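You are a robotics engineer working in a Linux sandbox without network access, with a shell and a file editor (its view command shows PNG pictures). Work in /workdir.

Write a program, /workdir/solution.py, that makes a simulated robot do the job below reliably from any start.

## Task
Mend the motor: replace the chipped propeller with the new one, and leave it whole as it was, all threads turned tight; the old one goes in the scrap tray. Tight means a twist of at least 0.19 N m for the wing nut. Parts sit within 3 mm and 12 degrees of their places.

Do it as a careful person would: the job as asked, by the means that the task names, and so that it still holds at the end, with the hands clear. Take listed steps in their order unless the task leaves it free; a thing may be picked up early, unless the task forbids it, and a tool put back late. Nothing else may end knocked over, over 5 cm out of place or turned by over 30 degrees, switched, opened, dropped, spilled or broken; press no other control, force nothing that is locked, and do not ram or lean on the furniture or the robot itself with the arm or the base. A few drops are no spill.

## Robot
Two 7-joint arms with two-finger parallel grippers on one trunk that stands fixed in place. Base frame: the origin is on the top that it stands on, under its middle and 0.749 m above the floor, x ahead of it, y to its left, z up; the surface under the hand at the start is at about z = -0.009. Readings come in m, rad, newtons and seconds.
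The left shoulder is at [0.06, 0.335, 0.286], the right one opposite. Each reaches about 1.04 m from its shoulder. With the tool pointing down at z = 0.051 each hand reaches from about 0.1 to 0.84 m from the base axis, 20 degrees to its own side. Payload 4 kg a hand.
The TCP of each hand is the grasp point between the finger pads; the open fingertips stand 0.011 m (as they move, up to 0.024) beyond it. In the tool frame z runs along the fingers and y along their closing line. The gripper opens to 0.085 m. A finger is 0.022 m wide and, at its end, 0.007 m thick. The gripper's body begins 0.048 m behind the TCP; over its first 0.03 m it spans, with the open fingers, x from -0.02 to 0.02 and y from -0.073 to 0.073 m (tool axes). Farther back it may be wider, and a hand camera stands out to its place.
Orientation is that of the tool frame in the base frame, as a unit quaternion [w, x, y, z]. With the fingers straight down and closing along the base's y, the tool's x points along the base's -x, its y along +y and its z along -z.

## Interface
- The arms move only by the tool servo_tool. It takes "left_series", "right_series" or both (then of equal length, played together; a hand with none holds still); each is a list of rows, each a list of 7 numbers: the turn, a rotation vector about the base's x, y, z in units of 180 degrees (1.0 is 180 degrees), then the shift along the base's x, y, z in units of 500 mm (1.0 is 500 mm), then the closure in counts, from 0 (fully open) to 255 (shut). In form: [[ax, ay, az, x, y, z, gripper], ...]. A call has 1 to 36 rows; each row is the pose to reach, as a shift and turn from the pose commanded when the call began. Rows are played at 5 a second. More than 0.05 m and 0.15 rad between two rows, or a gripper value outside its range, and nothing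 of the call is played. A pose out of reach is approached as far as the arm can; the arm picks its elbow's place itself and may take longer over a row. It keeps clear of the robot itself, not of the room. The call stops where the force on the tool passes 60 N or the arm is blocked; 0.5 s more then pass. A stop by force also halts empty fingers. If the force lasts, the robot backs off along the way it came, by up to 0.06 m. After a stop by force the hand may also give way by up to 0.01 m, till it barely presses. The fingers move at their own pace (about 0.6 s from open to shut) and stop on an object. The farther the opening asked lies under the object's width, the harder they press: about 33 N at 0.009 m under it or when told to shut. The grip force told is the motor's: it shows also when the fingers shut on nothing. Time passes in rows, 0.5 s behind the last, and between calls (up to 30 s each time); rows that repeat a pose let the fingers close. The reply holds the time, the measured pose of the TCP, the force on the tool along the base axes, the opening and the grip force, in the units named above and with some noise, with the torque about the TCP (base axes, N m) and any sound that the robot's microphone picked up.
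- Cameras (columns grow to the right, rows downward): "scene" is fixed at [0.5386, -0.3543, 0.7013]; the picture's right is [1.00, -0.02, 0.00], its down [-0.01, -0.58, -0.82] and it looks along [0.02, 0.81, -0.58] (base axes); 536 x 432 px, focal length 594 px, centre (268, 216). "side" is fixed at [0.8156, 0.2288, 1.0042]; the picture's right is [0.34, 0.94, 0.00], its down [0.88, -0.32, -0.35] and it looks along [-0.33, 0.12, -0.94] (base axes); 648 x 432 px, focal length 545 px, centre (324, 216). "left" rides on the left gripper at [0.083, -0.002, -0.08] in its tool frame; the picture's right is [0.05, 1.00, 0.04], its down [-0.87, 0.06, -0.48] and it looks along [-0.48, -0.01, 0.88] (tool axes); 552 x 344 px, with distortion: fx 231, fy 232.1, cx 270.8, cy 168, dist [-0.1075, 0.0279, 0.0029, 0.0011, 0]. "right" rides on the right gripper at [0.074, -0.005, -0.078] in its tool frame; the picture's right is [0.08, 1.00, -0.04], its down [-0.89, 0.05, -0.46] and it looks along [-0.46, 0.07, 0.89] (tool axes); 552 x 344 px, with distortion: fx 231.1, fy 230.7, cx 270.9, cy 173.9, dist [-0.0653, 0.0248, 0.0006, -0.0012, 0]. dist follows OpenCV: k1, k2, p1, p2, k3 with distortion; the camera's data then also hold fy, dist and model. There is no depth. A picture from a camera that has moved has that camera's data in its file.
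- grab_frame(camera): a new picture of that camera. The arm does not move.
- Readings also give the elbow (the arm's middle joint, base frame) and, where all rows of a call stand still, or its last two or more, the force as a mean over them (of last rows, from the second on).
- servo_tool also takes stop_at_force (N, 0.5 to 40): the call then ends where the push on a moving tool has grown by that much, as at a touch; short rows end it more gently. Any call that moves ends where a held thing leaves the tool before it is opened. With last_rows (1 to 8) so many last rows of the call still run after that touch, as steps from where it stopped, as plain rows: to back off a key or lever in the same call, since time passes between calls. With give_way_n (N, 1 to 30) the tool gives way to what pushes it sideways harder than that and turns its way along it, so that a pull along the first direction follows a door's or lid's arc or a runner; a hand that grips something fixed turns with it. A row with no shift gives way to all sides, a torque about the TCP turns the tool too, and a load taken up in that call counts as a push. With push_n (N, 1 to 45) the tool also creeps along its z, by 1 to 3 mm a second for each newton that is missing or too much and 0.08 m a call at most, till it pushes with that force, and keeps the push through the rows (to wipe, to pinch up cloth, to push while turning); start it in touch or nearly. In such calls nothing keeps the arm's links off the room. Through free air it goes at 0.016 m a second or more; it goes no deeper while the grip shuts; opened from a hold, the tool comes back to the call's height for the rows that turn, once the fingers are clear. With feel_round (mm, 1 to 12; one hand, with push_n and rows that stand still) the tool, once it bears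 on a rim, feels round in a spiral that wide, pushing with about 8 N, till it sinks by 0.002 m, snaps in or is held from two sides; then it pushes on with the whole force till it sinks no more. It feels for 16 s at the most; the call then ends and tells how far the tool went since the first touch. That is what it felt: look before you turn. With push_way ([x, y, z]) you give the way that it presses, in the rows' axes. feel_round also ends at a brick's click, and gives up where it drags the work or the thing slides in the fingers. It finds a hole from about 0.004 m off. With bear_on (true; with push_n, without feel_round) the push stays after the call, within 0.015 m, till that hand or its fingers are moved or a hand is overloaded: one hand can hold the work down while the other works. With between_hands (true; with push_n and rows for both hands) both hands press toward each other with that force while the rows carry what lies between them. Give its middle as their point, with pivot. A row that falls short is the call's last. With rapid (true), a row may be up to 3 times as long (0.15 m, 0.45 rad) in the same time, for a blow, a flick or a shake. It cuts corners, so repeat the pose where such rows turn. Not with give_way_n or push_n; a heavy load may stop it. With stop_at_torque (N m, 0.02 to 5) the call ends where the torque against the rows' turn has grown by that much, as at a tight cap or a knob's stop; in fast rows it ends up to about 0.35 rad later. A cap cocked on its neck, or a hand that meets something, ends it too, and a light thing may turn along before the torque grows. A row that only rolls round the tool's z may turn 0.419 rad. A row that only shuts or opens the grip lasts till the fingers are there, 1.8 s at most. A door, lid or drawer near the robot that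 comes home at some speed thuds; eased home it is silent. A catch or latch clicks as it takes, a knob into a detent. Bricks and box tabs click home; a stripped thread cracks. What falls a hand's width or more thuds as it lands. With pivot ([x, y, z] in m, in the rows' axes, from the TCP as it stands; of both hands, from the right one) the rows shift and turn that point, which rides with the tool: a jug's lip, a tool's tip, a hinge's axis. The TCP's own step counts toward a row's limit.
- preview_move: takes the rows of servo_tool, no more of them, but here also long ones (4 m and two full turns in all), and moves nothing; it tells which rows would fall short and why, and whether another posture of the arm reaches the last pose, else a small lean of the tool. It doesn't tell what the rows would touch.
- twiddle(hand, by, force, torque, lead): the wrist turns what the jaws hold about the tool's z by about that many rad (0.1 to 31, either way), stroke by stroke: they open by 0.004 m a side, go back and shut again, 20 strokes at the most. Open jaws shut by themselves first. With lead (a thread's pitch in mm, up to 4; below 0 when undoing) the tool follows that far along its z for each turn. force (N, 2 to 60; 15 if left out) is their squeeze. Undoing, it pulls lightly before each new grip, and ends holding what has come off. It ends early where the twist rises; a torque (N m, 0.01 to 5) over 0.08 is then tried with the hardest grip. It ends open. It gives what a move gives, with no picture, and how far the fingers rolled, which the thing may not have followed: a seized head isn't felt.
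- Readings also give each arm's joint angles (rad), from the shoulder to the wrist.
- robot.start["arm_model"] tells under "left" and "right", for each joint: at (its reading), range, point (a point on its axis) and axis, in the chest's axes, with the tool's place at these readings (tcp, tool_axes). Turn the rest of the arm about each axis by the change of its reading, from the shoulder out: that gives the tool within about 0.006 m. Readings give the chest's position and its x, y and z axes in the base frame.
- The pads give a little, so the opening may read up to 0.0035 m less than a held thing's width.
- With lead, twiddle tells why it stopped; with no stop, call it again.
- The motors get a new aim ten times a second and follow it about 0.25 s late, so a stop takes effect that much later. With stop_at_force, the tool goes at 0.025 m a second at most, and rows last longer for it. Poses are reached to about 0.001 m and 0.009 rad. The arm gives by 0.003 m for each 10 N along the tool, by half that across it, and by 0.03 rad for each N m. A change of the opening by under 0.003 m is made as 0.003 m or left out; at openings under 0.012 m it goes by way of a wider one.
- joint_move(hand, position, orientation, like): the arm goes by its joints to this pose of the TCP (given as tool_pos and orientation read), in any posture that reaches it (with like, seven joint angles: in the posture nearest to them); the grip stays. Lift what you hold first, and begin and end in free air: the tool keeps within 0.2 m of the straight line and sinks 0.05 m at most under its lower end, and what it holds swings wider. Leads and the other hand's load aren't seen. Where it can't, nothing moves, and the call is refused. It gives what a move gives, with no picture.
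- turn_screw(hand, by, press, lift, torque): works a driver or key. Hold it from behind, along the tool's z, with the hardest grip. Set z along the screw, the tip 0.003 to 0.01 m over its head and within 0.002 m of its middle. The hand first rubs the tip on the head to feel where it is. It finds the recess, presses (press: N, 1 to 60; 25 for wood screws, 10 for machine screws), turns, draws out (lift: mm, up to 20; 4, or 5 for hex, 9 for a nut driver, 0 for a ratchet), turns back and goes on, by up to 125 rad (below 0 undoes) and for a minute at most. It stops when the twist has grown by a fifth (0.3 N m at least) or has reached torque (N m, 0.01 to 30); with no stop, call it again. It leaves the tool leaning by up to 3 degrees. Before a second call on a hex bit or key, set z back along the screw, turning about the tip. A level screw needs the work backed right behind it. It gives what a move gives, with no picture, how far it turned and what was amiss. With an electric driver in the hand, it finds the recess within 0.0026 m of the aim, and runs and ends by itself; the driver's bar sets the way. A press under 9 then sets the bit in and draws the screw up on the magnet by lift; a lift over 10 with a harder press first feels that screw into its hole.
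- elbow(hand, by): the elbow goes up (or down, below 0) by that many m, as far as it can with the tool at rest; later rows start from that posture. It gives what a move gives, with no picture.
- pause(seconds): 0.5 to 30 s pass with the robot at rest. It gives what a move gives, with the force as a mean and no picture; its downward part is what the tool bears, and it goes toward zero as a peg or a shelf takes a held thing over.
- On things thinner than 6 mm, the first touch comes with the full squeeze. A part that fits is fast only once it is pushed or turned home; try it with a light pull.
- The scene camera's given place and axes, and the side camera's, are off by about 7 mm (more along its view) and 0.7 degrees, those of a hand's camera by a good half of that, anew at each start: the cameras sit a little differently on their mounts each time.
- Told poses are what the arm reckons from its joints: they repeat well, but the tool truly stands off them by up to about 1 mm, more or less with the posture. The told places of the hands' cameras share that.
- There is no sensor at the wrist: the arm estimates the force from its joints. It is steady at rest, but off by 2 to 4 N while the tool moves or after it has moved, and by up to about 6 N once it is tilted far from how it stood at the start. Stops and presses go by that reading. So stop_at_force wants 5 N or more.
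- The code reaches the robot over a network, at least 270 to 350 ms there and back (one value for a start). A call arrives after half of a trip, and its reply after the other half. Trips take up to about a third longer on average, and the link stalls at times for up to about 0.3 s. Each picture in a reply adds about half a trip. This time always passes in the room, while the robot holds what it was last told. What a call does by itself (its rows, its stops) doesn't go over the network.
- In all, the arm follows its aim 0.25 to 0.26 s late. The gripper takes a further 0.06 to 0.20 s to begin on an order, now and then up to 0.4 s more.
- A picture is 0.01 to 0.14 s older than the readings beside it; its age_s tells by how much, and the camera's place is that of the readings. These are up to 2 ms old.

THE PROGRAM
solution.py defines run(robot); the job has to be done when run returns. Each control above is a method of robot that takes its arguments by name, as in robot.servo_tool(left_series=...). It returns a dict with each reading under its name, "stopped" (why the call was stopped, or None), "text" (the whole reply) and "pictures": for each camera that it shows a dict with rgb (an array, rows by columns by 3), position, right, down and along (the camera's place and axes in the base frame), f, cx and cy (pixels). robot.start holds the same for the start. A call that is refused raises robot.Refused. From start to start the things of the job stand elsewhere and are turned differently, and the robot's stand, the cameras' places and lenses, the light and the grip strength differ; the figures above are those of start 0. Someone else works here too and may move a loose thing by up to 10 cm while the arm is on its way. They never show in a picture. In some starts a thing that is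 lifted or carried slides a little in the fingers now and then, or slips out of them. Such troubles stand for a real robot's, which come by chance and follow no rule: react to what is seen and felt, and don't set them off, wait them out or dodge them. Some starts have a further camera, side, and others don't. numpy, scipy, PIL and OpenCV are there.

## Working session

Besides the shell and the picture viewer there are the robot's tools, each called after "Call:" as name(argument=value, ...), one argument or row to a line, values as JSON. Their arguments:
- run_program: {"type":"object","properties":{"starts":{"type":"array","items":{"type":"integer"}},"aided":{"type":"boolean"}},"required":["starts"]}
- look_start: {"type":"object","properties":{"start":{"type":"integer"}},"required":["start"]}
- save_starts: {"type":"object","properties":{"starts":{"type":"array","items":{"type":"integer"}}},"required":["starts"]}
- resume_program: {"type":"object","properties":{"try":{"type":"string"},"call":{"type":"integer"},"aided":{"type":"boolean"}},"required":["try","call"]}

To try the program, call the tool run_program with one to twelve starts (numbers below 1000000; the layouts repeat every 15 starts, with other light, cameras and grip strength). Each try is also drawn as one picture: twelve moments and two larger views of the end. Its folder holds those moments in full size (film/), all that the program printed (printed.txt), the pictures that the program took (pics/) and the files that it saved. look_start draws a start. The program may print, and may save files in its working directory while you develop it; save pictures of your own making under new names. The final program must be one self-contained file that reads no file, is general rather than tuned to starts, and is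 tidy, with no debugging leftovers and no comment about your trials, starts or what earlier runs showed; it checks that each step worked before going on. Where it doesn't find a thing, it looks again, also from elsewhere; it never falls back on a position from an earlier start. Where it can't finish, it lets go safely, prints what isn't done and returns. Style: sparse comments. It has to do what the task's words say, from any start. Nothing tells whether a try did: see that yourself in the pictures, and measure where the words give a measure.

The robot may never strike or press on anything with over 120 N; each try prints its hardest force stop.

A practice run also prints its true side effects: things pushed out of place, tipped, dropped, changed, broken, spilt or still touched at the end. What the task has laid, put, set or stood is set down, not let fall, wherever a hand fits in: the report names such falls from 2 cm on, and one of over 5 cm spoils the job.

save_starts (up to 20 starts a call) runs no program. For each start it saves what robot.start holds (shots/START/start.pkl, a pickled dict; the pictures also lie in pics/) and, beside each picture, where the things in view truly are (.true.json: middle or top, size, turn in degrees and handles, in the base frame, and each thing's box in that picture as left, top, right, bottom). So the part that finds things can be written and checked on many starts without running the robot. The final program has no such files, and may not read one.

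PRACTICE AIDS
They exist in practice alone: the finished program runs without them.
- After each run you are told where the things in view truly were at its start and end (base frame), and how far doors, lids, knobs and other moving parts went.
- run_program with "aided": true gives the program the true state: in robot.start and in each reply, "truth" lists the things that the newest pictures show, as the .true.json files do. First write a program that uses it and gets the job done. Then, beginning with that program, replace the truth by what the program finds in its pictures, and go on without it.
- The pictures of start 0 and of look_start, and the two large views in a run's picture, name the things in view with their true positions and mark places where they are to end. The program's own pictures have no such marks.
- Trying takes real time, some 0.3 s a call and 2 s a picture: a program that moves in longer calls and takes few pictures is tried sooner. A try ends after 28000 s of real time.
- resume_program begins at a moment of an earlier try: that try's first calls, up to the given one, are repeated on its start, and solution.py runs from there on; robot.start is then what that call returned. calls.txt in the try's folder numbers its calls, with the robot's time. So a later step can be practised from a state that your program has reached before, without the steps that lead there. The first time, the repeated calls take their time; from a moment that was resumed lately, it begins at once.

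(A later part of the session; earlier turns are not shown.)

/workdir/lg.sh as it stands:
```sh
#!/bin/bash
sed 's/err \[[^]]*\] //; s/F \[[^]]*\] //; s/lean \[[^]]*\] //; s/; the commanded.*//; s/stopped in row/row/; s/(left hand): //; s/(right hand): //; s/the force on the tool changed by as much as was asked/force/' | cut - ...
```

Call:
run_program(
  starts=[11,12,32,33,34,35,37,38,39,40,43,44],
  aided=true,
)

```text
start 11: the program ran to its end; ended at 565 s after 265 calls; force stops 0; side effects: none; picture: runs/018_start11/film.png
truly, at the start (base frame, m): new propeller middle [0.158, -0.123, 0.015], turned 176.0 degrees; zinc anode washer middle [0.23, -0.372, 0.107], turned -84.0 degrees; wing nut middle [0.23, -0.372, 0.122], turned -84.0 degrees; chipped propeller middle [0.23, -0.372, 0.085], turned -84.0 degrees; scrap tray top [0.275, -0.565, 0.002], turned -93.0 degrees; leaflet middle [0.516, -0.246, 0.131], turned -80.0 degrees; scrap tray middle [0.275, -0.565, 0.009], turned -93.0 degrees; yellow plug middle [0.367, 0.099, 0.006], turned -104.0 degrees
truly, at the end (base frame, m): new propeller middle [0.23, -0.372, 0.085], turned 95.0 degrees; zinc anode washer middle [0.075, -0.612, 0.003], turned -158.0 degrees; wing nut middle [0.38, -0.272, 0.009], turned 31.0 degrees; chipped propeller middle [0.274, -0.566, 0.019], turned -2.0 degrees; scrap tray top [0.275, -0.565, 0.002], turned -93.0 degrees; scrap tray middle [0.275, -0.565, 0.009], turned -93.0 degrees
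The wing nut is not where it should be; looking for it.
  return _methods._mean(a, axis=axis, dtype=dtype,
  ret = um.true_divide(
solution.py:1000: RuntimeWarning: Mean of empty slice.
  log('spot', spot.round(3), 'clear', self.bare_round(spot), 'bare', valid.mean(), bare_bench(image, valid)[valid].mean())  #D
  ret = ret.dtype.type(ret / rcount)
solution.py:1001: RuntimeWarning: Mean of empty slice.
  if bare_bench(image, valid)[valid].mean() > 0.9 and self.set_down(goal):
Stopped: row 1 steps farther than a row can; nothing moved. Not done: fit the washer, screw the wing nut tight, check the scrap tray.

start 12: the program ran to its end; ended at 344 s after 163 calls; force stops 0; side effects: none; picture: runs/018_start12/film.png
truly, at the start (base frame, m): new propeller middle [0.289, 0.248, 0.011], turned -62.0 degrees; zinc anode washer middle [0.429, 0.416, 0.103], turned 51.0 degrees; wing nut middle [0.429, 0.416, 0.12], turned -42.0 degrees; chipped propeller middle [0.429, 0.416, 0.081], turned 51.0 degrees; scrap tray top [0.548, 0.584, -0.003], turned 38.0 degrees; leaflet middle [0.175, 0.644, 0.127], turned 49.0 degrees; scrap tray middle [0.548, 0.584, 0.005], turned 38.0 degrees
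truly, at the end (base frame, m): new propeller middle [0.43, 0.416, 0.081], turned 51.0 degrees; zinc anode washer middle [0.575, 0.367, -0.001], turned 21.0 degrees; wing nut middle [0.501, 0.272, 0.005], turned 90.0 degrees; chipped propeller middle [0.548, 0.584, 0.015], turned -49.0 degrees; scrap tray top [0.548, 0.584, -0.003], turned 38.0 degrees; scrap tray middle [0.548, 0.584, 0.005], turned 38.0 degrees
The wing nut is not where it should be; looking for it.
Stopped: row 1 steps farther than a row can; nothing moved. Not done: fit the washer, screw the wing nut tight, check the scrap tray.

start 32: the program ran to its end; ended at 498 s after 250 calls; force stops 0; side effects: none; picture: runs/018_start32/film.png
truly, at the start (base frame, m): new propeller middle [0.257, 0.358, 0.008], turned 137.0 degrees; zinc anode washer middle [0.467, 0.462, 0.1], turned 50.0 degrees; wing nut middle [0.467, 0.462, 0.118], turned -19.0 degrees; chipped propeller middle [0.467, 0.462, 0.078], turned 50.0 degrees; scrap tray top [0.575, 0.6, -0.005], turned 31.0 degrees; scrap tray middle [0.575, 0.6, 0.002], turned 31.0 degrees; leaflet middle [0.225, 0.701, 0.124], turned 56.0 degrees
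truly, at the end (base frame, m): new propeller middle [0.466, 0.462, 0.078], turned 50.0 degrees; zinc anode washer middle [0.467, 0.462, 0.1], turned 23.0 degrees; wing nut middle [0.467, 0.462, 0.115], turned -115.0 degrees; chipped propeller middle [0.574, 0.6, 0.012], turned 121.0 degrees; scrap tray top [0.575, 0.6, -0.005], turned 31.0 degrees; scrap tray middle [0.575, 0.6, 0.002], turned 31.0 degrees; leaflet middle [0.225, 0.701, 0.124], turned 56.0 degrees
The propeller is replaced and the wing nut is tight.

start 33: the program ran to its end; ended at 333 s after 162 calls; force stops 0; side effects: none; picture: runs/018_start33/film.png
truly, at the start (base frame, m): new propeller middle [0.281, 0.29, 0.011], turned -41.0 degrees; zinc anode washer middle [0.5, 0.37, 0.103], turned 44.0 degrees; wing nut middle [0.5, 0.37, 0.118], turned 44.0 degrees; chipped propeller middle [0.5, 0.37, 0.081], turned 44.0 degrees; scrap tray top [0.621, 0.512, -0.002], turned 33.0 degrees; leaflet middle [0.36, 0.656, 0.127], turned 31.0 degrees; scrap tray middle [0.621, 0.512, 0.005], turned 33.0 degrees
truly, at the end (base frame, m): new propeller middle [0.5, 0.37, 0.081], turned 44.0 degrees; zinc anode washer middle [0.55, 0.225, -0.001], turned 22.0 degrees; wing nut middle [0.646, 0.3, 0.005], turned 90.0 degrees; chipped propeller middle [0.621, 0.512, 0.015], turned -57.0 degrees; scrap tray top [0.621, 0.512, -0.002], turned 33.0 degrees; scrap tray middle [0.621, 0.512, 0.005], turned 33.0 degrees
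Stopped: row 1 steps farther than a row can; nothing moved. Not done: fit the washer, screw the wing nut tight, check the scrap tray.

start 34: the program ran to its end; ended at 335 s after 160 calls; force stops 0; side effects: none; picture: runs/018_start34/film.png
truly, at the start (base frame, m): new propeller middle [0.478, 0.155, 0.01], turned -42.0 degrees; zinc anode washer middle [0.531, 0.378, 0.101], turned 43.0 degrees; wing nut middle [0.531, 0.378, 0.117], turned -139.0 degrees; chipped propeller middle [0.531, 0.378, 0.08], turned 43.0 degrees; scrap tray top [0.667, 0.496, -0.004], turned 50.0 degrees; leaflet middle [0.368, 0.677, 0.126], turned 45.0 degrees
truly, at the end (base frame, m): new propeller middle [0.531, 0.377, 0.08], turned 44.0 degrees; zinc anode washer middle [0.607, 0.242, -0.003], turned 21.0 degrees; wing nut middle [0.672, 0.298, 0.003], turned 90.0 degrees; chipped propeller middle [0.668, 0.497, 0.014], turned -40.0 degrees; scrap tray top [0.667, 0.496, -0.004], turned 50.0 degrees; scrap tray middle [0.667, 0.496, 0.004], turned 50.0 degrees
Stopped: row 1 steps farther than a row can; nothing moved. Not done: fit the washer, screw the wing nut tight, check the scrap tray.

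start 35: the program ran to its end; ended at 342 s after 165 calls; force stops 0; side effects: none; picture: runs/018_start35/film.png
truly, at the start (base frame, m): new propeller middle [0.423, 0.225, 0.012], turned -171.0 degrees; zinc anode washer middle [0.467, 0.446, 0.104], turned 52.0 degrees; wing nut middle [0.467, 0.446, 0.119], turned 52.0 degrees; chipped propeller middle [0.467, 0.446, 0.082], turned 52.0 degrees; scrap tray top [0.595, 0.594, -0.001], turned 60.0 degrees; leaflet middle [0.231, 0.627, 0.128], turned 38.0 degrees; scrap tray middle [0.595, 0.594, 0.006], turned 60.0 degrees
truly, at the end (base frame, m): new propeller middle [0.467, 0.446, 0.082], turned -123.0 degrees; zinc anode washer middle [0.613, 0.396, 0.0], turned 21.0 degrees; wing nut middle [0.562, 0.315, 0.006], turned 90.0 degrees; chipped propeller middle [0.595, 0.592, 0.016], turned -33.0 degrees; scrap tray top [0.595, 0.594, -0.001], turned 60.0 degrees; scrap tray middle [0.595, 0.594, 0.006], turned 60.0 degrees
Stopped: row 1 steps farther than a row can; nothing moved. Not done: fit the washer, screw the wing nut tight, check the scrap tray.

start 37: the program ran to its end; ended at 368 s after 178 calls; force stops 0; side effects: none; picture: runs/018_start37/film.png
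truly, at the start (base frame, m): new propeller middle [0.492, 0.188, 0.012], turned -152.0 degrees; zinc anode washer middle [0.467, 0.384, 0.104], turned 47.0 degrees; wing nut middle [0.467, 0.384, 0.119], turned 47.0 degrees; chipped propeller middle [0.467, 0.384, 0.082], turned 47.0 degrees; scrap tray top [0.585, 0.554, -0.001], turned 60.0 degrees; leaflet middle [0.315, 0.633, 0.128], turned 57.0 degrees; scrap tray middle [0.585, 0.554, 0.006], turned 60.0 degrees; yellow plug middle [0.071, 0.143, 0.003], turned 106.0 degrees
truly, at the end (base frame, m): new propeller middle [0.467, 0.385, 0.082], turned -133.0 degrees; zinc anode washer middle [0.617, 0.394, 0.0], turned 22.0 degrees; wing nut middle [0.612, 0.314, 0.006], turned 89.0 degrees; chipped propeller middle [0.584, 0.554, 0.016], turned -30.0 degrees; scrap tray top [0.585, 0.554, -0.001], turned 60.0 degrees; scrap tray middle [0.585, 0.554, 0.006], turned 60.0 degrees; leaflet middle [0.315, 0.633, 0.128], turned 57.0 degrees
Stopped: row 1 steps farther than a row can; nothing moved. Not done: fit the washer, screw the wing nut tight, check the scrap tray.

start 38: the program ran to its end; ended at 249 s after 118 calls; force stops 0; side effects: none; picture: runs/018_start38/film.png
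truly, at the start (base frame, m): new propeller middle [0.339, 0.211, 0.009], turned 15.0 degrees; zinc anode washer middle [0.498, 0.416, 0.1], turned 48.0 degrees; wing nut middle [0.498, 0.416, 0.118], turned -72.0 degrees; chipped propeller middle [0.498, 0.416, 0.079], turned 48.0 degrees; scrap tray top [0.606, 0.558, -0.005], turned 53.0 degrees; leaflet middle [0.209, 0.585, 0.124], turned 54.0 degrees
truly, at the end (base frame, m): new propeller middle [0.339, 0.211, 0.009], turned 15.0 degrees; zinc anode washer middle [0.549, 0.266, -0.004], turned 22.0 degrees; wing nut middle [0.644, 0.346, 0.002], turned 90.0 degrees; chipped propeller middle [0.498, 0.416, 0.079], turned 48.0 degrees; scrap tray top [0.606, 0.558, -0.005], turned 53.0 degrees; scrap tray middle [0.606, 0.558, 0.003], turned 53.0 degrees
The washer is not where it should be; looking for it.
Stopped: row 1 steps farther than a row can; nothing moved. Not done: take off the washer, scrap the chipped propeller, fit the new propeller, fit the washer, screw the wing nut tight, check the scrap tray.

start 39: the program ran to its end; ended at 328 s after 155 calls; force stops 0; side effects: none; picture: runs/018_start39/film.png
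truly, at the start (base frame, m): new propeller middle [0.247, 0.198, 0.012], turned 92.0 degrees; zinc anode washer middle [0.437, 0.33, 0.104], turned 47.0 degrees; wing nut middle [0.437, 0.33, 0.121], turned 86.0 degrees; chipped propeller middle [0.437, 0.33, 0.082], turned 47.0 degrees; scrap tray top [0.554, 0.49, -0.001], turned 31.0 degrees; leaflet middle [0.228, 0.601, 0.128], turned 30.0 degrees; scrap tray middle [0.554, 0.49, 0.006], turned 31.0 degrees
truly, at the end (base frame, m): new propeller middle [0.437, 0.331, 0.082], turned -133.0 degrees; zinc anode washer middle [0.582, 0.28, 0.0], turned 67.0 degrees; wing nut middle [0.457, 0.171, 0.006], turned 60.0 degrees; chipped propeller middle [0.553, 0.493, 0.016], turned 121.0 degrees; scrap tray top [0.554, 0.49, -0.001], turned 31.0 degrees; scrap tray middle [0.554, 0.49, 0.006], turned 31.0 degrees
Stopped: row 1 steps farther than a row can; nothing moved. Not done: fit the washer, screw the wing nut tight, check the scrap tray.

start 40: the program ran to its end; ended at 282 s after 132 calls; force stops 0; side effects: none; picture: runs/018_start40/film.png
truly, at the start (base frame, m): new propeller middle [0.252, 0.343, 0.007], turned -7.0 degrees; zinc anode washer middle [0.484, 0.414, 0.099], turned 49.0 degrees; wing nut middle [0.484, 0.414, 0.114], turned 49.0 degrees; chipped propeller middle [0.484, 0.414, 0.077], turned 49.0 degrees; scrap tray top [0.604, 0.547, -0.006], turned 43.0 degrees; leaflet middle [0.36, 0.69, 0.123], turned 52.0 degrees; scrap tray middle [0.604, 0.547, 0.001], turned 43.0 degrees
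truly, at the end (base frame, m): new propeller middle [0.252, 0.343, 0.007], turned -7.0 degrees; zinc anode washer middle [0.624, 0.348, -0.005], turned 11.0 degrees; wing nut middle [0.554, 0.269, 0.001], turned 90.0 degrees; chipped propeller middle [0.484, 0.414, 0.077], turned 49.0 degrees; scrap tray top [0.604, 0.547, -0.006], turned 43.0 degrees; scrap tray middle [0.604, 0.547, 0.001], turned 43.0 degrees
The washer is not where it should be; looking for it.
Stopped: row 1 steps farther than a row can; nothing moved. Not done: take off the washer, scrap the chipped propeller, fit the new propeller, fit the washer, screw the wing nut tight, check the scrap tray.

start 43: the program ran to its end; ended at 405 s after 186 calls; force stops 0; side effects: none; picture: runs/018_start43/film.png
truly, at the start (base frame, m): new propeller middle [0.35, 0.271, 0.008], turned -32.0 degrees; zinc anode washer middle [0.512, 0.374, 0.1], turned 45.0 degrees; wing nut middle [0.512, 0.374, 0.115], turned 45.0 degrees; chipped propeller middle [0.512, 0.374, 0.078], turned 45.0 degrees; scrap tray top [0.64, 0.497, -0.005], turned 52.0 degrees; leaflet middle [0.309, 0.563, 0.124], turned 50.0 degrees; yellow plug middle [0.091, 0.188, -0.001], turned 27.0 degrees
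truly, at the end (base frame, m): new propeller middle [0.512, 0.374, 0.078], turned 45.0 degrees; zinc anode washer middle [0.658, 0.324, -0.004], turned 29.0 degrees; wing nut middle [0.582, 0.229, 0.002], turned -90.0 degrees; chipped propeller middle [0.64, 0.496, 0.012], turned -38.0 degrees; scrap tray top [0.64, 0.497, -0.005], turned 52.0 degrees; scrap tray middle [0.64, 0.497, 0.002], turned 52.0 degrees
The wing nut is not where it should be; looking for it.
Stopped: row 1 steps farther than a row can; nothing moved. Not done: fit the washer, screw the wing nut tight, check the scrap tray.

start 44: the program ran to its end; ended at 410 s after 191 calls; force stops 0; side effects: none; picture: runs/018_start44/film.png
truly, at the start (base frame, m): new propeller middle [0.305, 0.239, 0.01], turned 150.0 degrees; zinc anode washer middle [0.523, 0.398, 0.101], turned 44.0 degrees; wing nut middle [0.523, 0.398, 0.117], turned 44.0 degrees; chipped propeller middle [0.523, 0.398, 0.08], turned 44.0 degrees; scrap tray top [0.664, 0.549, -0.004], turned 52.0 degrees; leaflet middle [0.288, 0.587, 0.125], turned 35.0 degrees; scrap tray middle [0.664, 0.549, 0.004], turned 52.0 degrees
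truly, at the end (base frame, m): new propeller middle [0.523, 0.398, 0.08], turned -136.0 degrees; zinc anode washer middle [0.669, 0.348, -0.003], turned 22.0 degrees; wing nut middle [0.594, 0.253, 0.003], turned 90.0 degrees; chipped propeller middle [0.663, 0.548, 0.014], turned -38.0 degrees; scrap tray top [0.664, 0.549, -0.004], turned 52.0 degrees; scrap tray middle [0.664, 0.549, 0.004], turned 52.0 degrees
Stopped: row 1 steps farther than a row can; nothing moved. Not done: fit the washer, screw the wing nut tight, check the scrap tray.
```

```bash
cd /workdir; for s in 33 38; do echo "--- $s"; tail -14 runs/018_start$s/log.txt | cut -c1-220; done; for s in 11 12 43 40; do echo "--- $s"; grep -B5 -A6 "STATE drop" runs/018_start$s/log.txt | cut -c1-220; done; grep spot runs/018_start11/log.txt
```

```text
--- 33
   go t=309.5 p [0.5001 0.3707 0.0918] err [-0.6  0.1  0. ] yaw -135.9 roll 0.68 lean [-0.3 -5.9] F [-0.5 -0.6  0.3] Mz 0.03 open 0.0521 stopped in row 29 (left hand): the force on the tool changed by as much as was aske
past end 55.3
mounted new propeller #33 [0.4994 0.37   0.081 ] yaw -135.9 tilt 0.0 score 0.73 ERR [-0.6 -0.  -0. ] yaw 0.1 tilt 0
over seat -0.2 -0.3
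   go t=314.2 p [0.5003 0.3708 0.1766] err [-0.4  0.2  0.4] yaw -135.9 roll 0.68 lean [-0.3 -5.9] F [ 0.5 -1.5 -3.6] Mz -0.01 open 0.068  
again new propeller #34 [0.4993 0.37   0.0809] yaw -135.9 tilt 0.0 score 0.76 ERR [-0.7 -0.  -0.1] yaw 0.1 tilt 0
STATE mount_washer t=314.2
== take washer
   go t=318.2 p [0.5501 0.2249 0.176 ] err [-0.1  0.1 -0.2] yaw 158.1 roll -0.17 lean [0.1 0. ] F [ 0.   0.3 -3.4] Mz -0.01 open 0.0521  
again washer #35 [ 0.5503  0.2246 -0.0013] yaw -120.0 tilt 0.0 score 0.71 ERR [ 0.3 -0.4 -0.3] yaw 38.0 tilt 0
   go t=321.1 p [0.5502 0.225  0.0748] err [-0.1  0.4 -0.4] yaw -179.9 roll 0.21 lean [-0.1 -0.2] F [ 0.9 -0.4 -1.8] Mz 0.14 open 0.0521  
again washer #36 [ 0.5501  0.2247 -0.0013] yaw -21.9 tilt 0.0 score 0.75 ERR [ 0.1 -0.3 -0.3] yaw -43.9 tilt 0
   go t=325.3 p [0.5503 0.225  0.0203] err [0.2 0.3 0.1] yaw -81.6 roll 1.92 lean [-0.1  0.1] F [-1.3 -0.6 -2.1] Mz 0.1 open 0.0521  
again washer #37 [ 0.5498  0.2251 -0.0013] yaw -180.0 tilt 0.0 score 0.67 ERR [-0.2  0.1 -0.3] yaw -22.0 tilt 0
--- 38
   shift [-1.2  0.3  0.5] turn [ 0.2 -0.7  1.9]
   go t=203.0 p [0.5489 0.2703 0.0479] err [ 0.5  0.  -0.3] yaw -179.8 roll 0.12 lean [0.1 0.1] F [0.4 1.1 1.2] Mz 0.39 open 0.0259  
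   go t=206.4 p [0.549  0.2705 0.0241] err [0. 0. 0.] yaw -179.8 roll 0.13 lean [ 0.1 -0. ] F [0.6 0.7 1.9] Mz 0.35 open 0.0 stopped in row 13 (left hand): the held thing left the tool; the commanded pose is now the meas
   DROPPED t=206.4 p [0.549  0.2705 0.0241] err [0. 0. 0.] yaw -179.8 roll 0.13 lean [ 0.1 -0. ] F [0.6 0.7 1.9] Mz 0.35 open 0.0 stopped in row 13 (left hand): the held thing left the tool; the commanded pose is now the
STATE drop206 t=206.4
   go t=209.0 p [0.5491 0.2706 0.175 ] err [0.1 0.1 0.8] yaw -179.8 roll 0.13 lean [0.1 0.1] F [0.  2.2 0.3] Mz 0.33 open 0.0  
part_in washer #24 [ 0.5488  0.2653 -0.0033] yaw -44.4 tilt 0.0 score 0.82 ERR [-0.2 -0.7  0.7] yaw -66.4 tilt 0
== take washer
   go t=233.2 p [0.5492 0.2652 0.1748] err [ 0.4 -0.1  0.6] yaw 165.6 roll -0.12 lean [0.2 0.1] F [ 0.2  0.8 -0.6] Mz 0.28 open 0.0525  
again washer #25 [ 0.549   0.2651 -0.0033] yaw -109.2 tilt 0.0 score 0.74 ERR [ 0.  -0.9  0.7] yaw 48.8 tilt 0
   go t=236.9 p [0.549  0.2652 0.0739] err [-0.   0.1  0.7] yaw 100.7 roll -1.25 lean [0.1 0.2] F [-0.7  0.7  1. ] Mz 0.02 open 0.0525  
again washer #26 [ 0.5487  0.2647 -0.0033] yaw 16.5 tilt 0.0 score 0.68 ERR [-0.3 -1.3  0.7] yaw -5.5 tilt 0
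   go t=241.6 p [0.5489 0.2645 0.0188] err [ 0.2 -0.2  0.6] yaw -133.7 roll 0.94 lean [0.  0.1] F [0.4 2.  0. ] Mz 0.07 open 0.0525  
again washer #27 [ 0.5489  0.2653 -0.0033] yaw 118.3 tilt 0.0 score 0.59 ERR [-0.1 -0.7  0.7] yaw -83.7 tilt 0
--- 11
nut wing nut #22 [ 0.2296 -0.3725  0.1308] yaw -130.5 tilt 0.0 score 0.11 ERR [133.6  59.5 121.8] yaw 70.5 tilt 90
   height 9.7 seen 8.5
   go t=260.0 p [ 0.2289 -0.3757  0.1798] err [-1.3 -3.  -1.1] yaw -103.9 roll 1.57 lean [-1.7 -0.7] F [ 0.   2.4 -0.2] Mz 0.14 open 0.0596  
nut wing nut #23 [ 0.2297 -0.3726  0.1351] yaw -130.4 tilt 0.0 score 0.12 ERR [133.7  59.4 126.1] yaw 70.6 tilt 90
   height 9.7 seen 12.7
STATE drop260 t=260.0
part_in wing nut #26 [ 0.0958 -0.4312  0.0104] yaw 158.7 tilt 87.3 score 0.71 ERR [-0.2  0.8  1.4] yaw -0.3 tilt 90
part_in wing nut #26 [ 0.2295 -0.3724  0.1233] yaw 17.8 tilt 0.0 score 0.15 ERR [133.5  59.6 114.3] yaw 38.8 tilt 90
== take wing nut
   go t=284.7 p [ 0.0989 -0.4466  0.1799] err [-1.9 -3.1 -1. ] yaw 64.5 roll -0.79 lean [ 22. -21.] F [ 0.3 -0.5  0.4] Mz 0.29 open 0.0684  
again wing nut #27 [ 0.0953 -0.4307  0.0081] yaw 159.7 tilt 89.4 score 0.75 ERR [-0.7  1.3 -0.9] yaw 0.7 tilt 90
   go t=287.7 p [ 0.1157 -0.4531  0.0778] err [-1.1 -3.1 -1.5] yaw 65.2 roll -0.87 lean [ 21.2 -22.9] F [-0.7 -0.9  1.3] Mz 0.13 open 0.0684  
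--- 12
   go t=159.5 p [0.4297 0.417  0.1561] err [-0.2  0.7 -0.1] yaw -76.9 roll 1.57 lean [0.2 0.1] F [ 0.2  0.9 -4.5] Mz -0.18 open 0.044  
== put wing nut
   go t=161.0 p [0.4299 0.4162 0.177 ] err [ 0.  -0.1  0. ] yaw -76.9 roll 1.57 lean [0.2 0.1] F [ 0.2  0.2 -3.4] Mz -0.25 open 0.044  
   go t=164.8 p [0.5001 0.2721 0.1768] err [0. 0. 0.] yaw -179.9 roll 0.13 lean [-0.2  0. ] F [-1.   0.7 -2.8] Mz -0.12 open 0.0095 stopped in row 16 (left hand): the held thing left the tool; the commanded pose is now t
   DROPPED t=164.8 p [0.5001 0.2721 0.1768] err [0. 0. 0.] yaw -179.9 roll 0.13 lean [-0.2  0. ] F [-1.   0.7 -2.8] Mz -0.12 open 0.0095 stopped in row 16 (left hand): the held thing left the tool; the commanded pose is 
STATE drop164 t=164.8
part_in wing nut #18 [0.5001 0.2727 0.0055] yaw 91.9 tilt 0.0 score 0.81 ERR [ 0.1 -0.3  0.5] yaw -0.1 tilt 0
== take wing nut
   go t=191.5 p [0.5003 0.2726 0.1768] err [ 0.2 -0.1 -0.2] yaw -178.4 roll 0.16 lean [ 0.1 -0.1] F [ 0.7  0.  -0.8] Mz -0.15 open 0.0683  
again wing nut #19 [0.5003 0.2725 0.0055] yaw 91.3 tilt 0.0 score 0.84 ERR [ 0.3 -0.5  0.5] yaw -0.7 tilt 0
   go t=194.6 p [0.5002 0.2719 0.0772] err [-0.1 -0.6 -0.3] yaw -178.9 roll 0.15 lean [ 0.1 -0.1] F [-1.   1.1  0.3] Mz -0.1 open 0.0683  
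again wing nut #20 [0.5004 0.2726 0.0055] yaw 91.9 tilt 0.0 score 0.84 ERR [ 0.4 -0.4  0.5] yaw -0.1 tilt 0
--- 43
   go t=206.8 p [0.5126 0.375  0.1542] err [-0.1  0.3  0.3] yaw -84.6 roll 1.57 lean [ 0.2 -0.1] F [-0.7  0.  -0.4] Mz -0.11 open 0.0439  
== put wing nut
   go t=208.2 p [0.5118 0.3747 0.1738] err [-0.9  0.   0.5] yaw -84.6 roll 1.57 lean [ 0.2 -0.1] F [ 1.1 -2.1 -1.2] Mz -0.06 open 0.0439  
   go t=211.0 p [0.5579 0.282  0.1733] err [0. 0. 0.] yaw -146.2 roll 0.69 lean [-0.1 -0.1] F [-1.  -0.2  0.3] Mz -0.02 open 0.0012 stopped in row 9 (left hand): the held thing left the tool; the commanded pose is now th
   DROPPED t=211.0 p [0.5579 0.282  0.1733] err [0. 0. 0.] yaw -146.2 roll 0.69 lean [-0.1 -0.1] F [-1.  -0.2  0.3] Mz -0.02 open 0.0012 stopped in row 9 (left hand): the held thing left the tool; the commanded pose is n
STATE drop211 t=211.0
part_in wing nut #22 [0.5742 0.2224 0.0018] yaw -35.5 tilt 0.0 score 0.74 ERR [ 1.2 -0.6 -0.2] yaw 0.5 tilt 0
== take wing nut
   go t=241.7 p [0.5742 0.2225 0.1737] err [-0.   0.1  0.4] yaw -125.7 roll 1.16 lean [ 0.1 -0.1] F [0.9 1.1 0.1] Mz -0.2 open 0.0681  
again wing nut #23 [0.5742 0.2227 0.0018] yaw -35.4 tilt 0.0 score 0.73 ERR [ 1.2 -0.3 -0.2] yaw 0.6 tilt 0
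   go t=244.7 p [0.574  0.2226 0.0736] err [-0.2 -0.1 -0.2] yaw -125.7 roll 1.16 lean [-0.1 -0.1] F [ 0.  -1.8  1.6] Mz 0.12 open 0.0681  
again wing nut #24 [0.5741 0.2231 0.0018] yaw -35.8 tilt 0.0 score 0.77 ERR [ 1.1  0.1 -0.2] yaw 0.2 tilt 0
--- 40
== put washer
   go t=237.2 p [0.6231 0.3491 0.1727] err [-0.2 -0.6  0. ] yaw -179.8 roll -0.03 lean [-0.1  0. ] F [-1.5 -1.3 -0.7] Mz 0.0 open 0.0269  
spot [ 0.623  0.35  -0.009] clear 0.06020797289396148 bare 1.0 1.0
   go t=239.3 p [0.6233 0.3499 0.1174] err [0. 0. 0.] yaw -179.7 roll -0.03 lean [-0.1  0. ] F [-1.3 -1.2 -0.6] Mz 0.08 open 0.0 stopped in row 4 (left hand): the held thing left the tool; the commanded pose is now the m
   DROPPED t=239.3 p [0.6233 0.3499 0.1174] err [0. 0. 0.] yaw -179.7 roll -0.03 lean [-0.1  0. ] F [-1.3 -1.2 -0.6] Mz 0.08 open 0.0 stopped in row 4 (left hand): the held thing left the tool; the commanded pose is now 
STATE drop239 t=239.3
   go t=241.2 p [0.623  0.3496 0.1735] err [-0.3 -0.3  0.8] yaw -179.7 roll -0.03 lean [-0.1  0. ] F [-0.3 -0.2 -1. ] Mz -0.04 open 0.0  
part_in washer #26 [ 0.6242  0.3499 -0.0048] yaw -25.8 tilt 0.0 score 0.82 ERR [0.2 1.9 0.2] yaw -36.8 tilt 0
== take washer
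   go t=266.0 p [0.6243 0.3497 0.1727] err [ 0.1 -0.2  0. ] yaw -176.0 roll 0.04 lean [-0.1 -0.1] F [-0.7 -0.8 -1. ] Mz 0.24 open 0.0521  
again washer #27 [ 0.6241  0.3498 -0.0048] yaw 34.4 tilt 0.0 score 0.80 ERR [0.1 1.8 0.2] yaw 23.4 tilt 0
   go t=269.6 p [0.6245 0.3496 0.0715] err [ 0.4 -0.2 -0.2] yaw -115.6 roll 1.09 lean [ 0.1 -0.2] F [ 1.  -1.7 -0.8] Mz 0.08 open 0.0521  
spot [ 0.325 -0.228 -0.001] clear 0.065 bare 0.0 nan
spot [ 0.33  -0.133 -0.001] clear 0.0632455532033676 bare 0.7024793388429752 0.8705882352941177
spot [ 0.405 -0.458 -0.001] clear 0.04301162633521313 bare 0.8925619834710744 1.0
spot [ 0.38  -0.273 -0.001] clear 0.03905124837953327 bare 0.8760330578512396 1.0
spot [ 0.38  -0.273 -0.001] clear 0.03905124837953327 bare 1.0 1.0
spot [ 0.075 -0.613 -0.001] clear 0.055 bare 1.0 1.0
```

```bash
cd /workdir; grep -n "STATE drop" runs/018_start11/log.txt; sed -n 1,9p runs/018_start11/log.txt | cut -c1-200; grep -B42 -A50 "STATE drop" runs/018_start11/log.txt | sed 's/; the commanded.*//; s/the force on the tool changed by as much as was aske.*/force/' | cut -c1-200
```

```text
94:STATE drop260 t=260.0
cal0 wing nut #7 [ 0.2297 -0.3726  0.1224] yaw 95.7 tilt 0.0 score 0.73 ERR [-0.3 -0.6  0.4] yaw -0.3 tilt 0
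   touch t=45.5 p [ 0.2296 -0.373   0.1562] err [-0.1 -0.4  0. ] yaw -174.2 roll 0.34 lean [0. 0.] F [-0.9  0.2  1. ] Mz 0.21 open 0.0281 stopped in row 13 (right hand): the force on the tool changed 
cal wing nut #7 [ 0.2297 -0.3726  0.1224] yaw 95.7 tilt 0.0 score 0.73 ERR [-0.3 -0.6  0.4] yaw -0.3 tilt 0
cal chipped propeller #7 [ 0.2296 -0.3728  0.0859] yaw 95.5 tilt 0.0 score 0.56 ERR [-0.4 -0.8  0.9] yaw -0.5 tilt 0
bench -0.001128487317879151 fix [ 0.0018 -0.0038 -0.003  -0.004  -0.0008 -0.0051] slant [0.4 1.7 0. ]
part_in new propeller #7 [ 0.1576 -0.1238  0.0159] yaw -4.1 tilt 0.0 score 0.56 ERR [-0.4 -0.8  0.9] yaw -0.1 tilt 0
cal scrap tray #7 [ 0.2739 -0.5653  0.0099] yaw 87.3 tilt 0.0 score 0.61 ERR [-1.1 -0.3  0.9] yaw 0.3 tilt 0
cal new propeller #7 [ 0.1576 -0.1238  0.0159] yaw -4.1 tilt 0.0 score 0.56 ERR [-0.4 -0.8  0.9] yaw -0.1 tilt 0
STATE park_wing nut t=47.2
   pulled 0.1
   go t=179.7 p [ 0.2307 -0.3693  0.145 ] err [0.5 3.4 0.1] yaw -103.6 roll 1.57 lean [-1.1  0.3] F [ 6.7 23.6 -0.8] Mz 0.11 open 0.044  
nut wing nut #17 [ 0.2295 -0.3721  0.1284] yaw 166.8 tilt 0.0 score 0.83 ERR [-0.5 -0.1  0.4] yaw -0.2 tilt 0
   height 6.0 seen 6.1
   closed t=188.2 p [ 0.2292 -0.3757  0.1446] err [-1.  -3.  -0.8] yaw 76.9 roll -1.56 lean [ 1.6 -0.7] F [-0.8  1.3 -0.4] Mz -0.02 open 0.044  
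   turned t=192.3 p [ 0.2305 -0.3695  0.1452] err [ 0.3  3.2 -0.9] yaw -103.9 roll 1.57 lean [-1.1  0.1] F [ 5.3 21.6 -2.2] Mz -0.02 open 0.044  
   go t=193.7 p [ 0.2305 -0.3696  0.1453] err [ 0.3  3.1 -3.4] yaw -103.8 roll 1.57 lean [-1.2  0.2] F [  8.1  20.5 -13.2] Mz 0.0 open 0.044  
   pulled 0.1
   go t=194.8 p [ 0.2304 -0.3697  0.1453] err [0.2 3.  0.1] yaw -103.4 roll 1.57 lean [-1.2  0.4] F [ 6.5 21.8 -1.7] Mz 0.0 open 0.044  
nut wing nut #18 [ 0.2294 -0.3721  0.1292] yaw 166.7 tilt 0.0 score 0.83 ERR [-0.6 -0.1  0.2] yaw -0.3 tilt 0
   height 6.8 seen 6.8
   closed t=203.5 p [ 0.2289 -0.3761  0.1455] err [-1.3 -3.4 -0.6] yaw 76.7 roll -1.56 lean [ 1.5 -0.7] F [ 0.4 -3.5  1.1] Mz 0.01 open 0.044  
   turned t=207.7 p [ 0.2306 -0.3691  0.1459] err [ 0.4  3.6 -1. ] yaw -104.1 roll 1.57 lean [-1.1  0.3] F [ 5.1 25.2 -1.4] Mz 0.18 open 0.044  
   go t=209.1 p [ 0.2305 -0.3692  0.146 ] err [ 0.3  3.5 -3.4] yaw -103.8 roll 1.57 lean [-1.1  0.4] F [  8.2  23.8 -12.2] Mz 0.2 open 0.044  
   pulled 0.1
   go t=210.2 p [ 0.2305 -0.3693  0.1459] err [0.3 3.4 0. ] yaw -103.8 roll 1.57 lean [-1.1  0.4] F [ 5.5 24.7  0.4] Mz 0.25 open 0.044  
nut wing nut #19 [ 0.2296 -0.3724  0.1298] yaw 165.8 tilt 0.0 score 0.84 ERR [-0.4 -0.4 -0.2] yaw -0.2 tilt 0
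   height 7.5 seen 7.4
   closed t=218.8 p [ 0.229  -0.3762  0.1464] err [-1.2 -3.5 -0.4] yaw 75.8 roll -1.57 lean [ 1.5 -0.7] F [-1.5  0.6 -0.3] Mz -0.01 open 0.044  
   turned t=223.0 p [ 0.2306 -0.3694  0.1466] err [ 0.4  3.3 -1. ] yaw -103.6 roll 1.57 lean [-1.   0.5] F [ 5.3 22.2 -2.1] Mz 0.0 open 0.044  
   go t=224.4 p [ 0.2306 -0.3695  0.1467] err [ 0.4  3.2 -3.4] yaw -103.6 roll 1.57 lean [-1.1  0.6] F [  8.1  21.8 -13.1] Mz 0.02 open 0.044  
   pulled 0.1
   go t=225.5 p [ 0.2306 -0.3695  0.1467] err [0.4 3.2 0.1] yaw -103.6 roll 1.57 lean [-1.2  0.5] F [ 5.2 22.1  0.8] Mz -0.02 open 0.044  
nut wing nut #20 [ 0.2294 -0.3722  0.1306] yaw 166.5 tilt 0.0 score 0.82 ERR [-0.6 -0.2 -0.4] yaw 0.5 tilt 0
   height 8.2 seen 8.3
   closed t=234.0 p [ 0.229  -0.3761  0.1471] err [-1.2 -3.4 -0.5] yaw 76.4 roll -1.56 lean [ 1.4 -0.5] F [ 1.  -2.7 -1.1] Mz 0.06 open 0.044  
   turned t=238.2 p [ 0.2308 -0.3695  0.1481] err [ 0.6  3.2 -0.3] yaw -104.1 roll 1.57 lean [-1.6  0.2] F [ 6.6 22.3 -1. ] Mz -0.02 open 0.044  
   go t=239.6 p [ 0.2306 -0.3703  0.1494] err [ 0.4  2.4 -2.2] yaw -104.2 roll 1.57 lean [-1.6  0.2] F [ 6.5 18.3 -5. ] Mz -0.06 open 0.044  
   pulled 1.3
   go t=240.6 p [ 0.2305 -0.3706  0.1493] err [0.3 2.1 1.2] yaw -104.1 roll 1.57 lean [-1.7  0.2] F [ 3.  17.6  4.6] Mz -0.05 open 0.044  
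nut wing nut #21 [ 0.2293 -0.3725  0.1312] yaw 166.4 tilt 0.0 score 0.85 ERR [-0.7 -0.5  0.2] yaw -0.6 tilt 0
   height 9.0 seen 8.9
   closed t=249.3 p [ 0.2288 -0.3757  0.1475] err [-1.4 -3.  -0.8] yaw 76.4 roll -1.56 lean [ 1.6 -0.5] F [-0.6 -1.5 -1.5] Mz -0.09 open 0.044  
   turned t=253.5 p [ 0.2308 -0.3696  0.1487] err [ 0.6  3.1 -0.3] yaw -103.6 roll 1.57 lean [-1.4  0.4] F [ 6.8 21.  -0.5] Mz 0.04 open 0.044  
   go t=254.9 p [ 0.2303 -0.3709  0.15  ] err [ 0.1  1.8 -2.2] yaw -103.6 roll 1.57 lean [-1.4  0.4] F [ 7.1 16.1 -6.3] Mz 0.09 open 0.044  
   pulled 1.3
   go t=256.0 p [ 0.228  -0.3757  0.1512] err [-2.2 -3.   2.5] yaw -104.1 roll 1.57 lean [-1.7 -0.7] F [-2.4 -0.5  9.2] Mz 0.11 open 0.044  
nut wing nut #22 [ 0.2296 -0.3725  0.1308] yaw -130.5 tilt 0.0 score 0.11 ERR [133.6  59.5 121.8] yaw 70.5 tilt 90
   height 9.7 seen 8.5
   go t=260.0 p [ 0.2289 -0.3757  0.1798] err [-1.3 -3.  -1.1] yaw -103.9 roll 1.57 lean [-1.7 -0.7] F [ 0.   2.4 -0.2] Mz 0.14 open 0.0596  
nut wing nut #23 [ 0.2297 -0.3726  0.1351] yaw -130.4 tilt 0.0 score 0.12 ERR [133.7  59.4 126.1] yaw 70.6 tilt 90
   height 9.7 seen 12.7
STATE drop260 t=260.0
part_in wing nut #26 [ 0.0958 -0.4312  0.0104] yaw 158.7 tilt 87.3 score 0.71 ERR [-0.2  0.8  1.4] yaw -0.3 tilt 90
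part_in wing nut #26 [ 0.2295 -0.3724  0.1233] yaw 17.8 tilt 0.0 score 0.15 ERR [133.5  59.6 114.3] yaw 38.8 tilt 90
== take wing nut
   go t=284.7 p [ 0.0989 -0.4466  0.1799] err [-1.9 -3.1 -1. ] yaw 64.5 roll -0.79 lean [ 22. -21.] F [ 0.3 -0.5  0.4] Mz 0.29 open 0.0684  
again wing nut #27 [ 0.0953 -0.4307  0.0081] yaw 159.7 tilt 89.4 score 0.75 ERR [-0.7  1.3 -0.9] yaw 0.7 tilt 90
   go t=287.7 p [ 0.1157 -0.4531  0.0778] err [-1.1 -3.1 -1.5] yaw 65.2 roll -0.87 lean [ 21.2 -22.9] F [-0.7 -0.9  1.3] Mz 0.13 open 0.0684  
again wing nut #28 [ 0.0955 -0.4311  0.0091] yaw 161.2 tilt 91.1 score 0.76 ERR [-0.5  0.9  0.1] yaw 2.2 tilt 90
   go t=291.4 p [ 0.0995 -0.4482  0.0313] err [-1.1 -3.3 -0.2] yaw 66.1 roll -0.76 lean [ 23.2 -24.5] F [0.  0.3 2.8] Mz 0.32 open 0.0684  
again wing nut #29 [ 0.0956 -0.4314  0.0092] yaw 159.9 tilt 90.3 score 0.74 ERR [-0.4  0.6  0.2] yaw 0.9 tilt 90
   closed t=297.0 p [ 0.0992 -0.4463  0.0364] err [-2.  -4.4  3.2] yaw 65.1 roll -0.78 lean [ 22.2 -23.3] F [-4.1 -3.4 12.3] Mz 0.19 open 0.0  
   go t=301.7 p [ 0.0994 -0.445   0.1807] err [-1.8 -3.1 -0.2] yaw 65.3 roll -0.78 lean [ 21.8 -23. ] F [ 1.8  0.3 -1.1] Mz 0.36 open 0.0659  
part_in wing nut #32 [ 0.0954 -0.4244  0.0092] yaw 145.9 tilt 89.8 score 0.66 ERR [-0.6  0.6  0.2] yaw -0.1 tilt 90
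   go t=324.6 p [ 0.0969 -0.4388  0.181 ] err [-0.1  0.3  0.1] yaw 51.4 roll -1.00 lean [ 22.4 -22.9] F [ 0.3 -1.6 -0.8] Mz 0.3 open 0.0681  
again wing nut #33 [ 0.0952 -0.4241  0.0087] yaw 145.4 tilt 90.0 score 0.76 ERR [-0.8  0.9 -0.3] yaw -0.6 tilt 90
   go t=327.5 p [ 0.1114 -0.4485  0.0809] err [-0.1  0.7  0.3] yaw 50.7 roll -1.09 lean [ 21.8 -23.1] F [-0.8 -1.  -0.2] Mz 0.29 open 0.0681  
again wing nut #34 [ 0.0953 -0.4249  0.0092] yaw 147.2 tilt 91.2 score 0.78 ERR [-0.7  0.1  0.2] yaw 1.2 tilt 90
   go t=331.2 p [ 0.0973 -0.4397  0.0326] err [ 0.6  0.4 -0.3] yaw 52.2 roll -0.98 lean [ 22.3 -24.4] F [-1.4  0.4  0. ] Mz 0.15 open 0.0681  
again wing nut #35 [ 0.0951 -0.4253  0.0095] yaw 146.8 tilt 89.2 score 0.71 ERR [-0.9 -0.3  0.5] yaw 0.8 tilt 90
   closed t=336.9 p [ 0.0951 -0.4382  0.0376] err [-1.1  1.6  3.9] yaw 52.5 roll -0.97 lean [ 21.6 -22.4] F [-6.3 -0.1 11.6] Mz 0.07 open 0.0  
   go t=342.0 p [ 0.0962 -0.4393  0.1808] err [-0.   0.5 -0.1] yaw 52.5 roll -0.97 lean [ 21.2 -21.8] F [-0.6 -0.1 -2.7] Mz 0.15 open 0.0662  
part_in wing nut #38 [ 0.0956 -0.4184  0.009 ] yaw 133.0 tilt 91.8 score 0.64 ERR [-0.4  0.6 -0. ] yaw -1.0 tilt 90
   go t=362.0 p [ 0.0922 -0.4326  0.1804] err [-0.1 -0.4 -0.5] yaw 38.3 roll -1.20 lean [ 19.6 -24.9] F [ 1.2 -0.6 -1.3] Mz 0.5 open 0.0684  
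again wing nut #39 [ 0.0954 -0.4185  0.0092] yaw 132.5 tilt 90.6 score 0.73 ERR [-0.6  0.5  0.2] yaw -1.5 tilt 90
   go t=364.9 p [ 0.1043 -0.4453  0.0808] err [-0.2 -0.2 -0.2] yaw 38.3 roll -1.27 lean [ 20.2 -23.5] F [-1.4 -0.7  1.2] Mz 0.26 open 0.0684  
again wing nut #40 [ 0.0954 -0.4191  0.0093] yaw 134.8 tilt 91.3 score 0.75 ERR [-0.6 -0.1  0.3] yaw 0.8 tilt 90
   go t=368.6 p [ 0.0933 -0.4334  0.0317] err [-0.2  0.2 -0.2] yaw 39.7 roll -1.19 lean [ 21.8 -24.1] F [ 0.3  0.8 -0.5] Mz 0.34 open 0.0684  
again wing nut #41 [ 0.0961 -0.4183  0.0085] yaw 135.9 tilt 90.9 score 0.62 ERR [ 0.1  0.7 -0.5] yaw 1.9 tilt 90
   closed t=374.6 p [ 0.0943 -0.4326  0.0316] err [-0.2 -0.3  0.1] yaw 41.2 roll -1.18 lean [ 21.8 -23.9] F [-1.1  0.   1.2] Mz 0.17 open 0.044  
   go t=377.2 p [ 0.0946 -0.4326  0.181 ] err [ 0.1 -0.3  0.1] yaw 41.3 roll -1.18 lean [ 21.7 -24. ] F [-1.4 -0.7 -1.3] Mz 0.09 open 0.044  
   go t=379.0 p [ 0.1234 -0.4024  0.1807] err [0. 0. 0.] yaw 51.7 roll -1.39 lean [ 18.8 -11.9] F [-0.8 -0.1 -2.1] Mz 0.17 open 0.044  ["right hand out of reach, approached as far as the arm can: row 
spot [ 0.325 -0.228 -0.001] clear 0.065 bare 0.0 nan
   go t=380.6 p [ 0.1233 -0.4024  0.1807] err [0. 0. 0.] yaw 51.7 roll -1.39 lean [ 18.8 -11.9] F [-1.  -0.2 -2.1] Mz 0.16 open 0.044  ["right hand out of reach, approached as far as the arm can: row 
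spot [ 0.33  -0.133 -0.001] clear 0.0632455532033676 bare 0.7024793388429752 0.8705882352941177
   go t=385.6 p [ 0.4052 -0.4332  0.1805] err [ 0.5 -0.2 -0.4] yaw 89.9 roll -1.28 lean [-0.1 66.2] F [-1.2  3.2 -0.1] Mz 0.18 open 0.044  
spot [ 0.405 -0.458 -0.001] clear 0.04301162633521313 bare 0.8925619834710744 1.0
   go t=388.6 p [ 0.4048 -0.4329  0.0554] err [0.1 0.1 0.1] yaw 90.0 roll -1.28 lean [-0.1 66.3] F [-1.5  3.   0.1] Mz 0.41 open 0.044  
regard wing nut #45 [ 0.4054 -0.4572  0.0454] yaw -179.6 tilt 1.2 score 0.77 ERR [ 0.4 -0.2  0.4] yaw -0.6 tilt 2
   shift [ 0.6 -0.6 -0.6] turn [0.5 0.7 0.3]
   go t=390.4 p [ 0.4047 -0.4331  0.05  ] err [ 0.  -0.1 -0.3] yaw 90.0 roll -1.28 lean [-0.  66.3] F [-0.4  3.4  2.1] Mz 0.25 open 0.044  
   go t=392.2 p [ 0.4064 -0.4329  0.0459] err [1.7 0.1 0. ] yaw 90.0 roll -1.28 lean [ 0.5 66. ] F [0.5 3.4 0.8] Mz 0.29 open 0.044 stopped in row 5 (right hand): force
   go t=394.6 p [ 0.4048 -0.4327  0.1807] err [ 0.1  0.3 -0.2] yaw 90.0 roll -1.28 lean [-0.2 66.3] F [-0.9  2.2  0.2] Mz 0.23 open 0.044  
   go t=397.4 p [ 0.3671 -0.2514  0.1807] err [-0.3 -0.1 -0.2] yaw 119.6 roll -1.30 lean [-0.1 66.3] F [-0.1  3.8 -0.6] Mz 0.05 open 0.044  
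spot [ 0.38  -0.273 -0.001] clear 0.03905124837953327 bare 0.8760330578512396 1.0
   go t=400.5 p [ 0.3675 -0.2515  0.0547] err [ 0.1 -0.2 -0.6] yaw 120.1 roll -1.30 lean [ 0.1 66. ] F [-0.8  3.1 -0.7] Mz 0.25 open 0.044  
regard wing nut #47 [ 0.3801 -0.2721  0.0436] yaw -149.8 tilt 1.0 score 0.76 ERR [ 0.1 -0.1 -0.4] yaw -0.8 tilt 2
   shift [-0.3 -0.6 -0.3] turn [0.6 0.3 0.9]
   go t=402.3 p [ 0.3675 -0.2511  0.0496] err [ 0.1  0.2 -0.7] yaw 120.0 roll -1.30 lean [ 0.1 66.1] F [-0.4  4.4  0.3] Mz 0.14 open 0.044  
   go t=406.2 p [ 0.3676 -0.2514  0.0203] err [ 0.2 -0.1  0. ] yaw 120.0 roll -1.30 lean [ 0.1 66.1] F [-0.8  3.2 -0.8] Mz 0.27 open 0.044 stopped in row 15 (right hand): force
   go t=410.3 p [ 0.367  -0.251   0.1812] err [-0.4  0.3  0.3] yaw 120.0 roll -1.30 lean [ 0.1 66.1] F [-2.   3.2 -0.4] Mz 0.29 open 0.0603  
again wing nut #48 [ 0.38   -0.2717  0.0094] yaw -149.8 tilt 0.0 score 0.70 ERR [-0.   0.3  0.4] yaw -0.8 tilt 0
```

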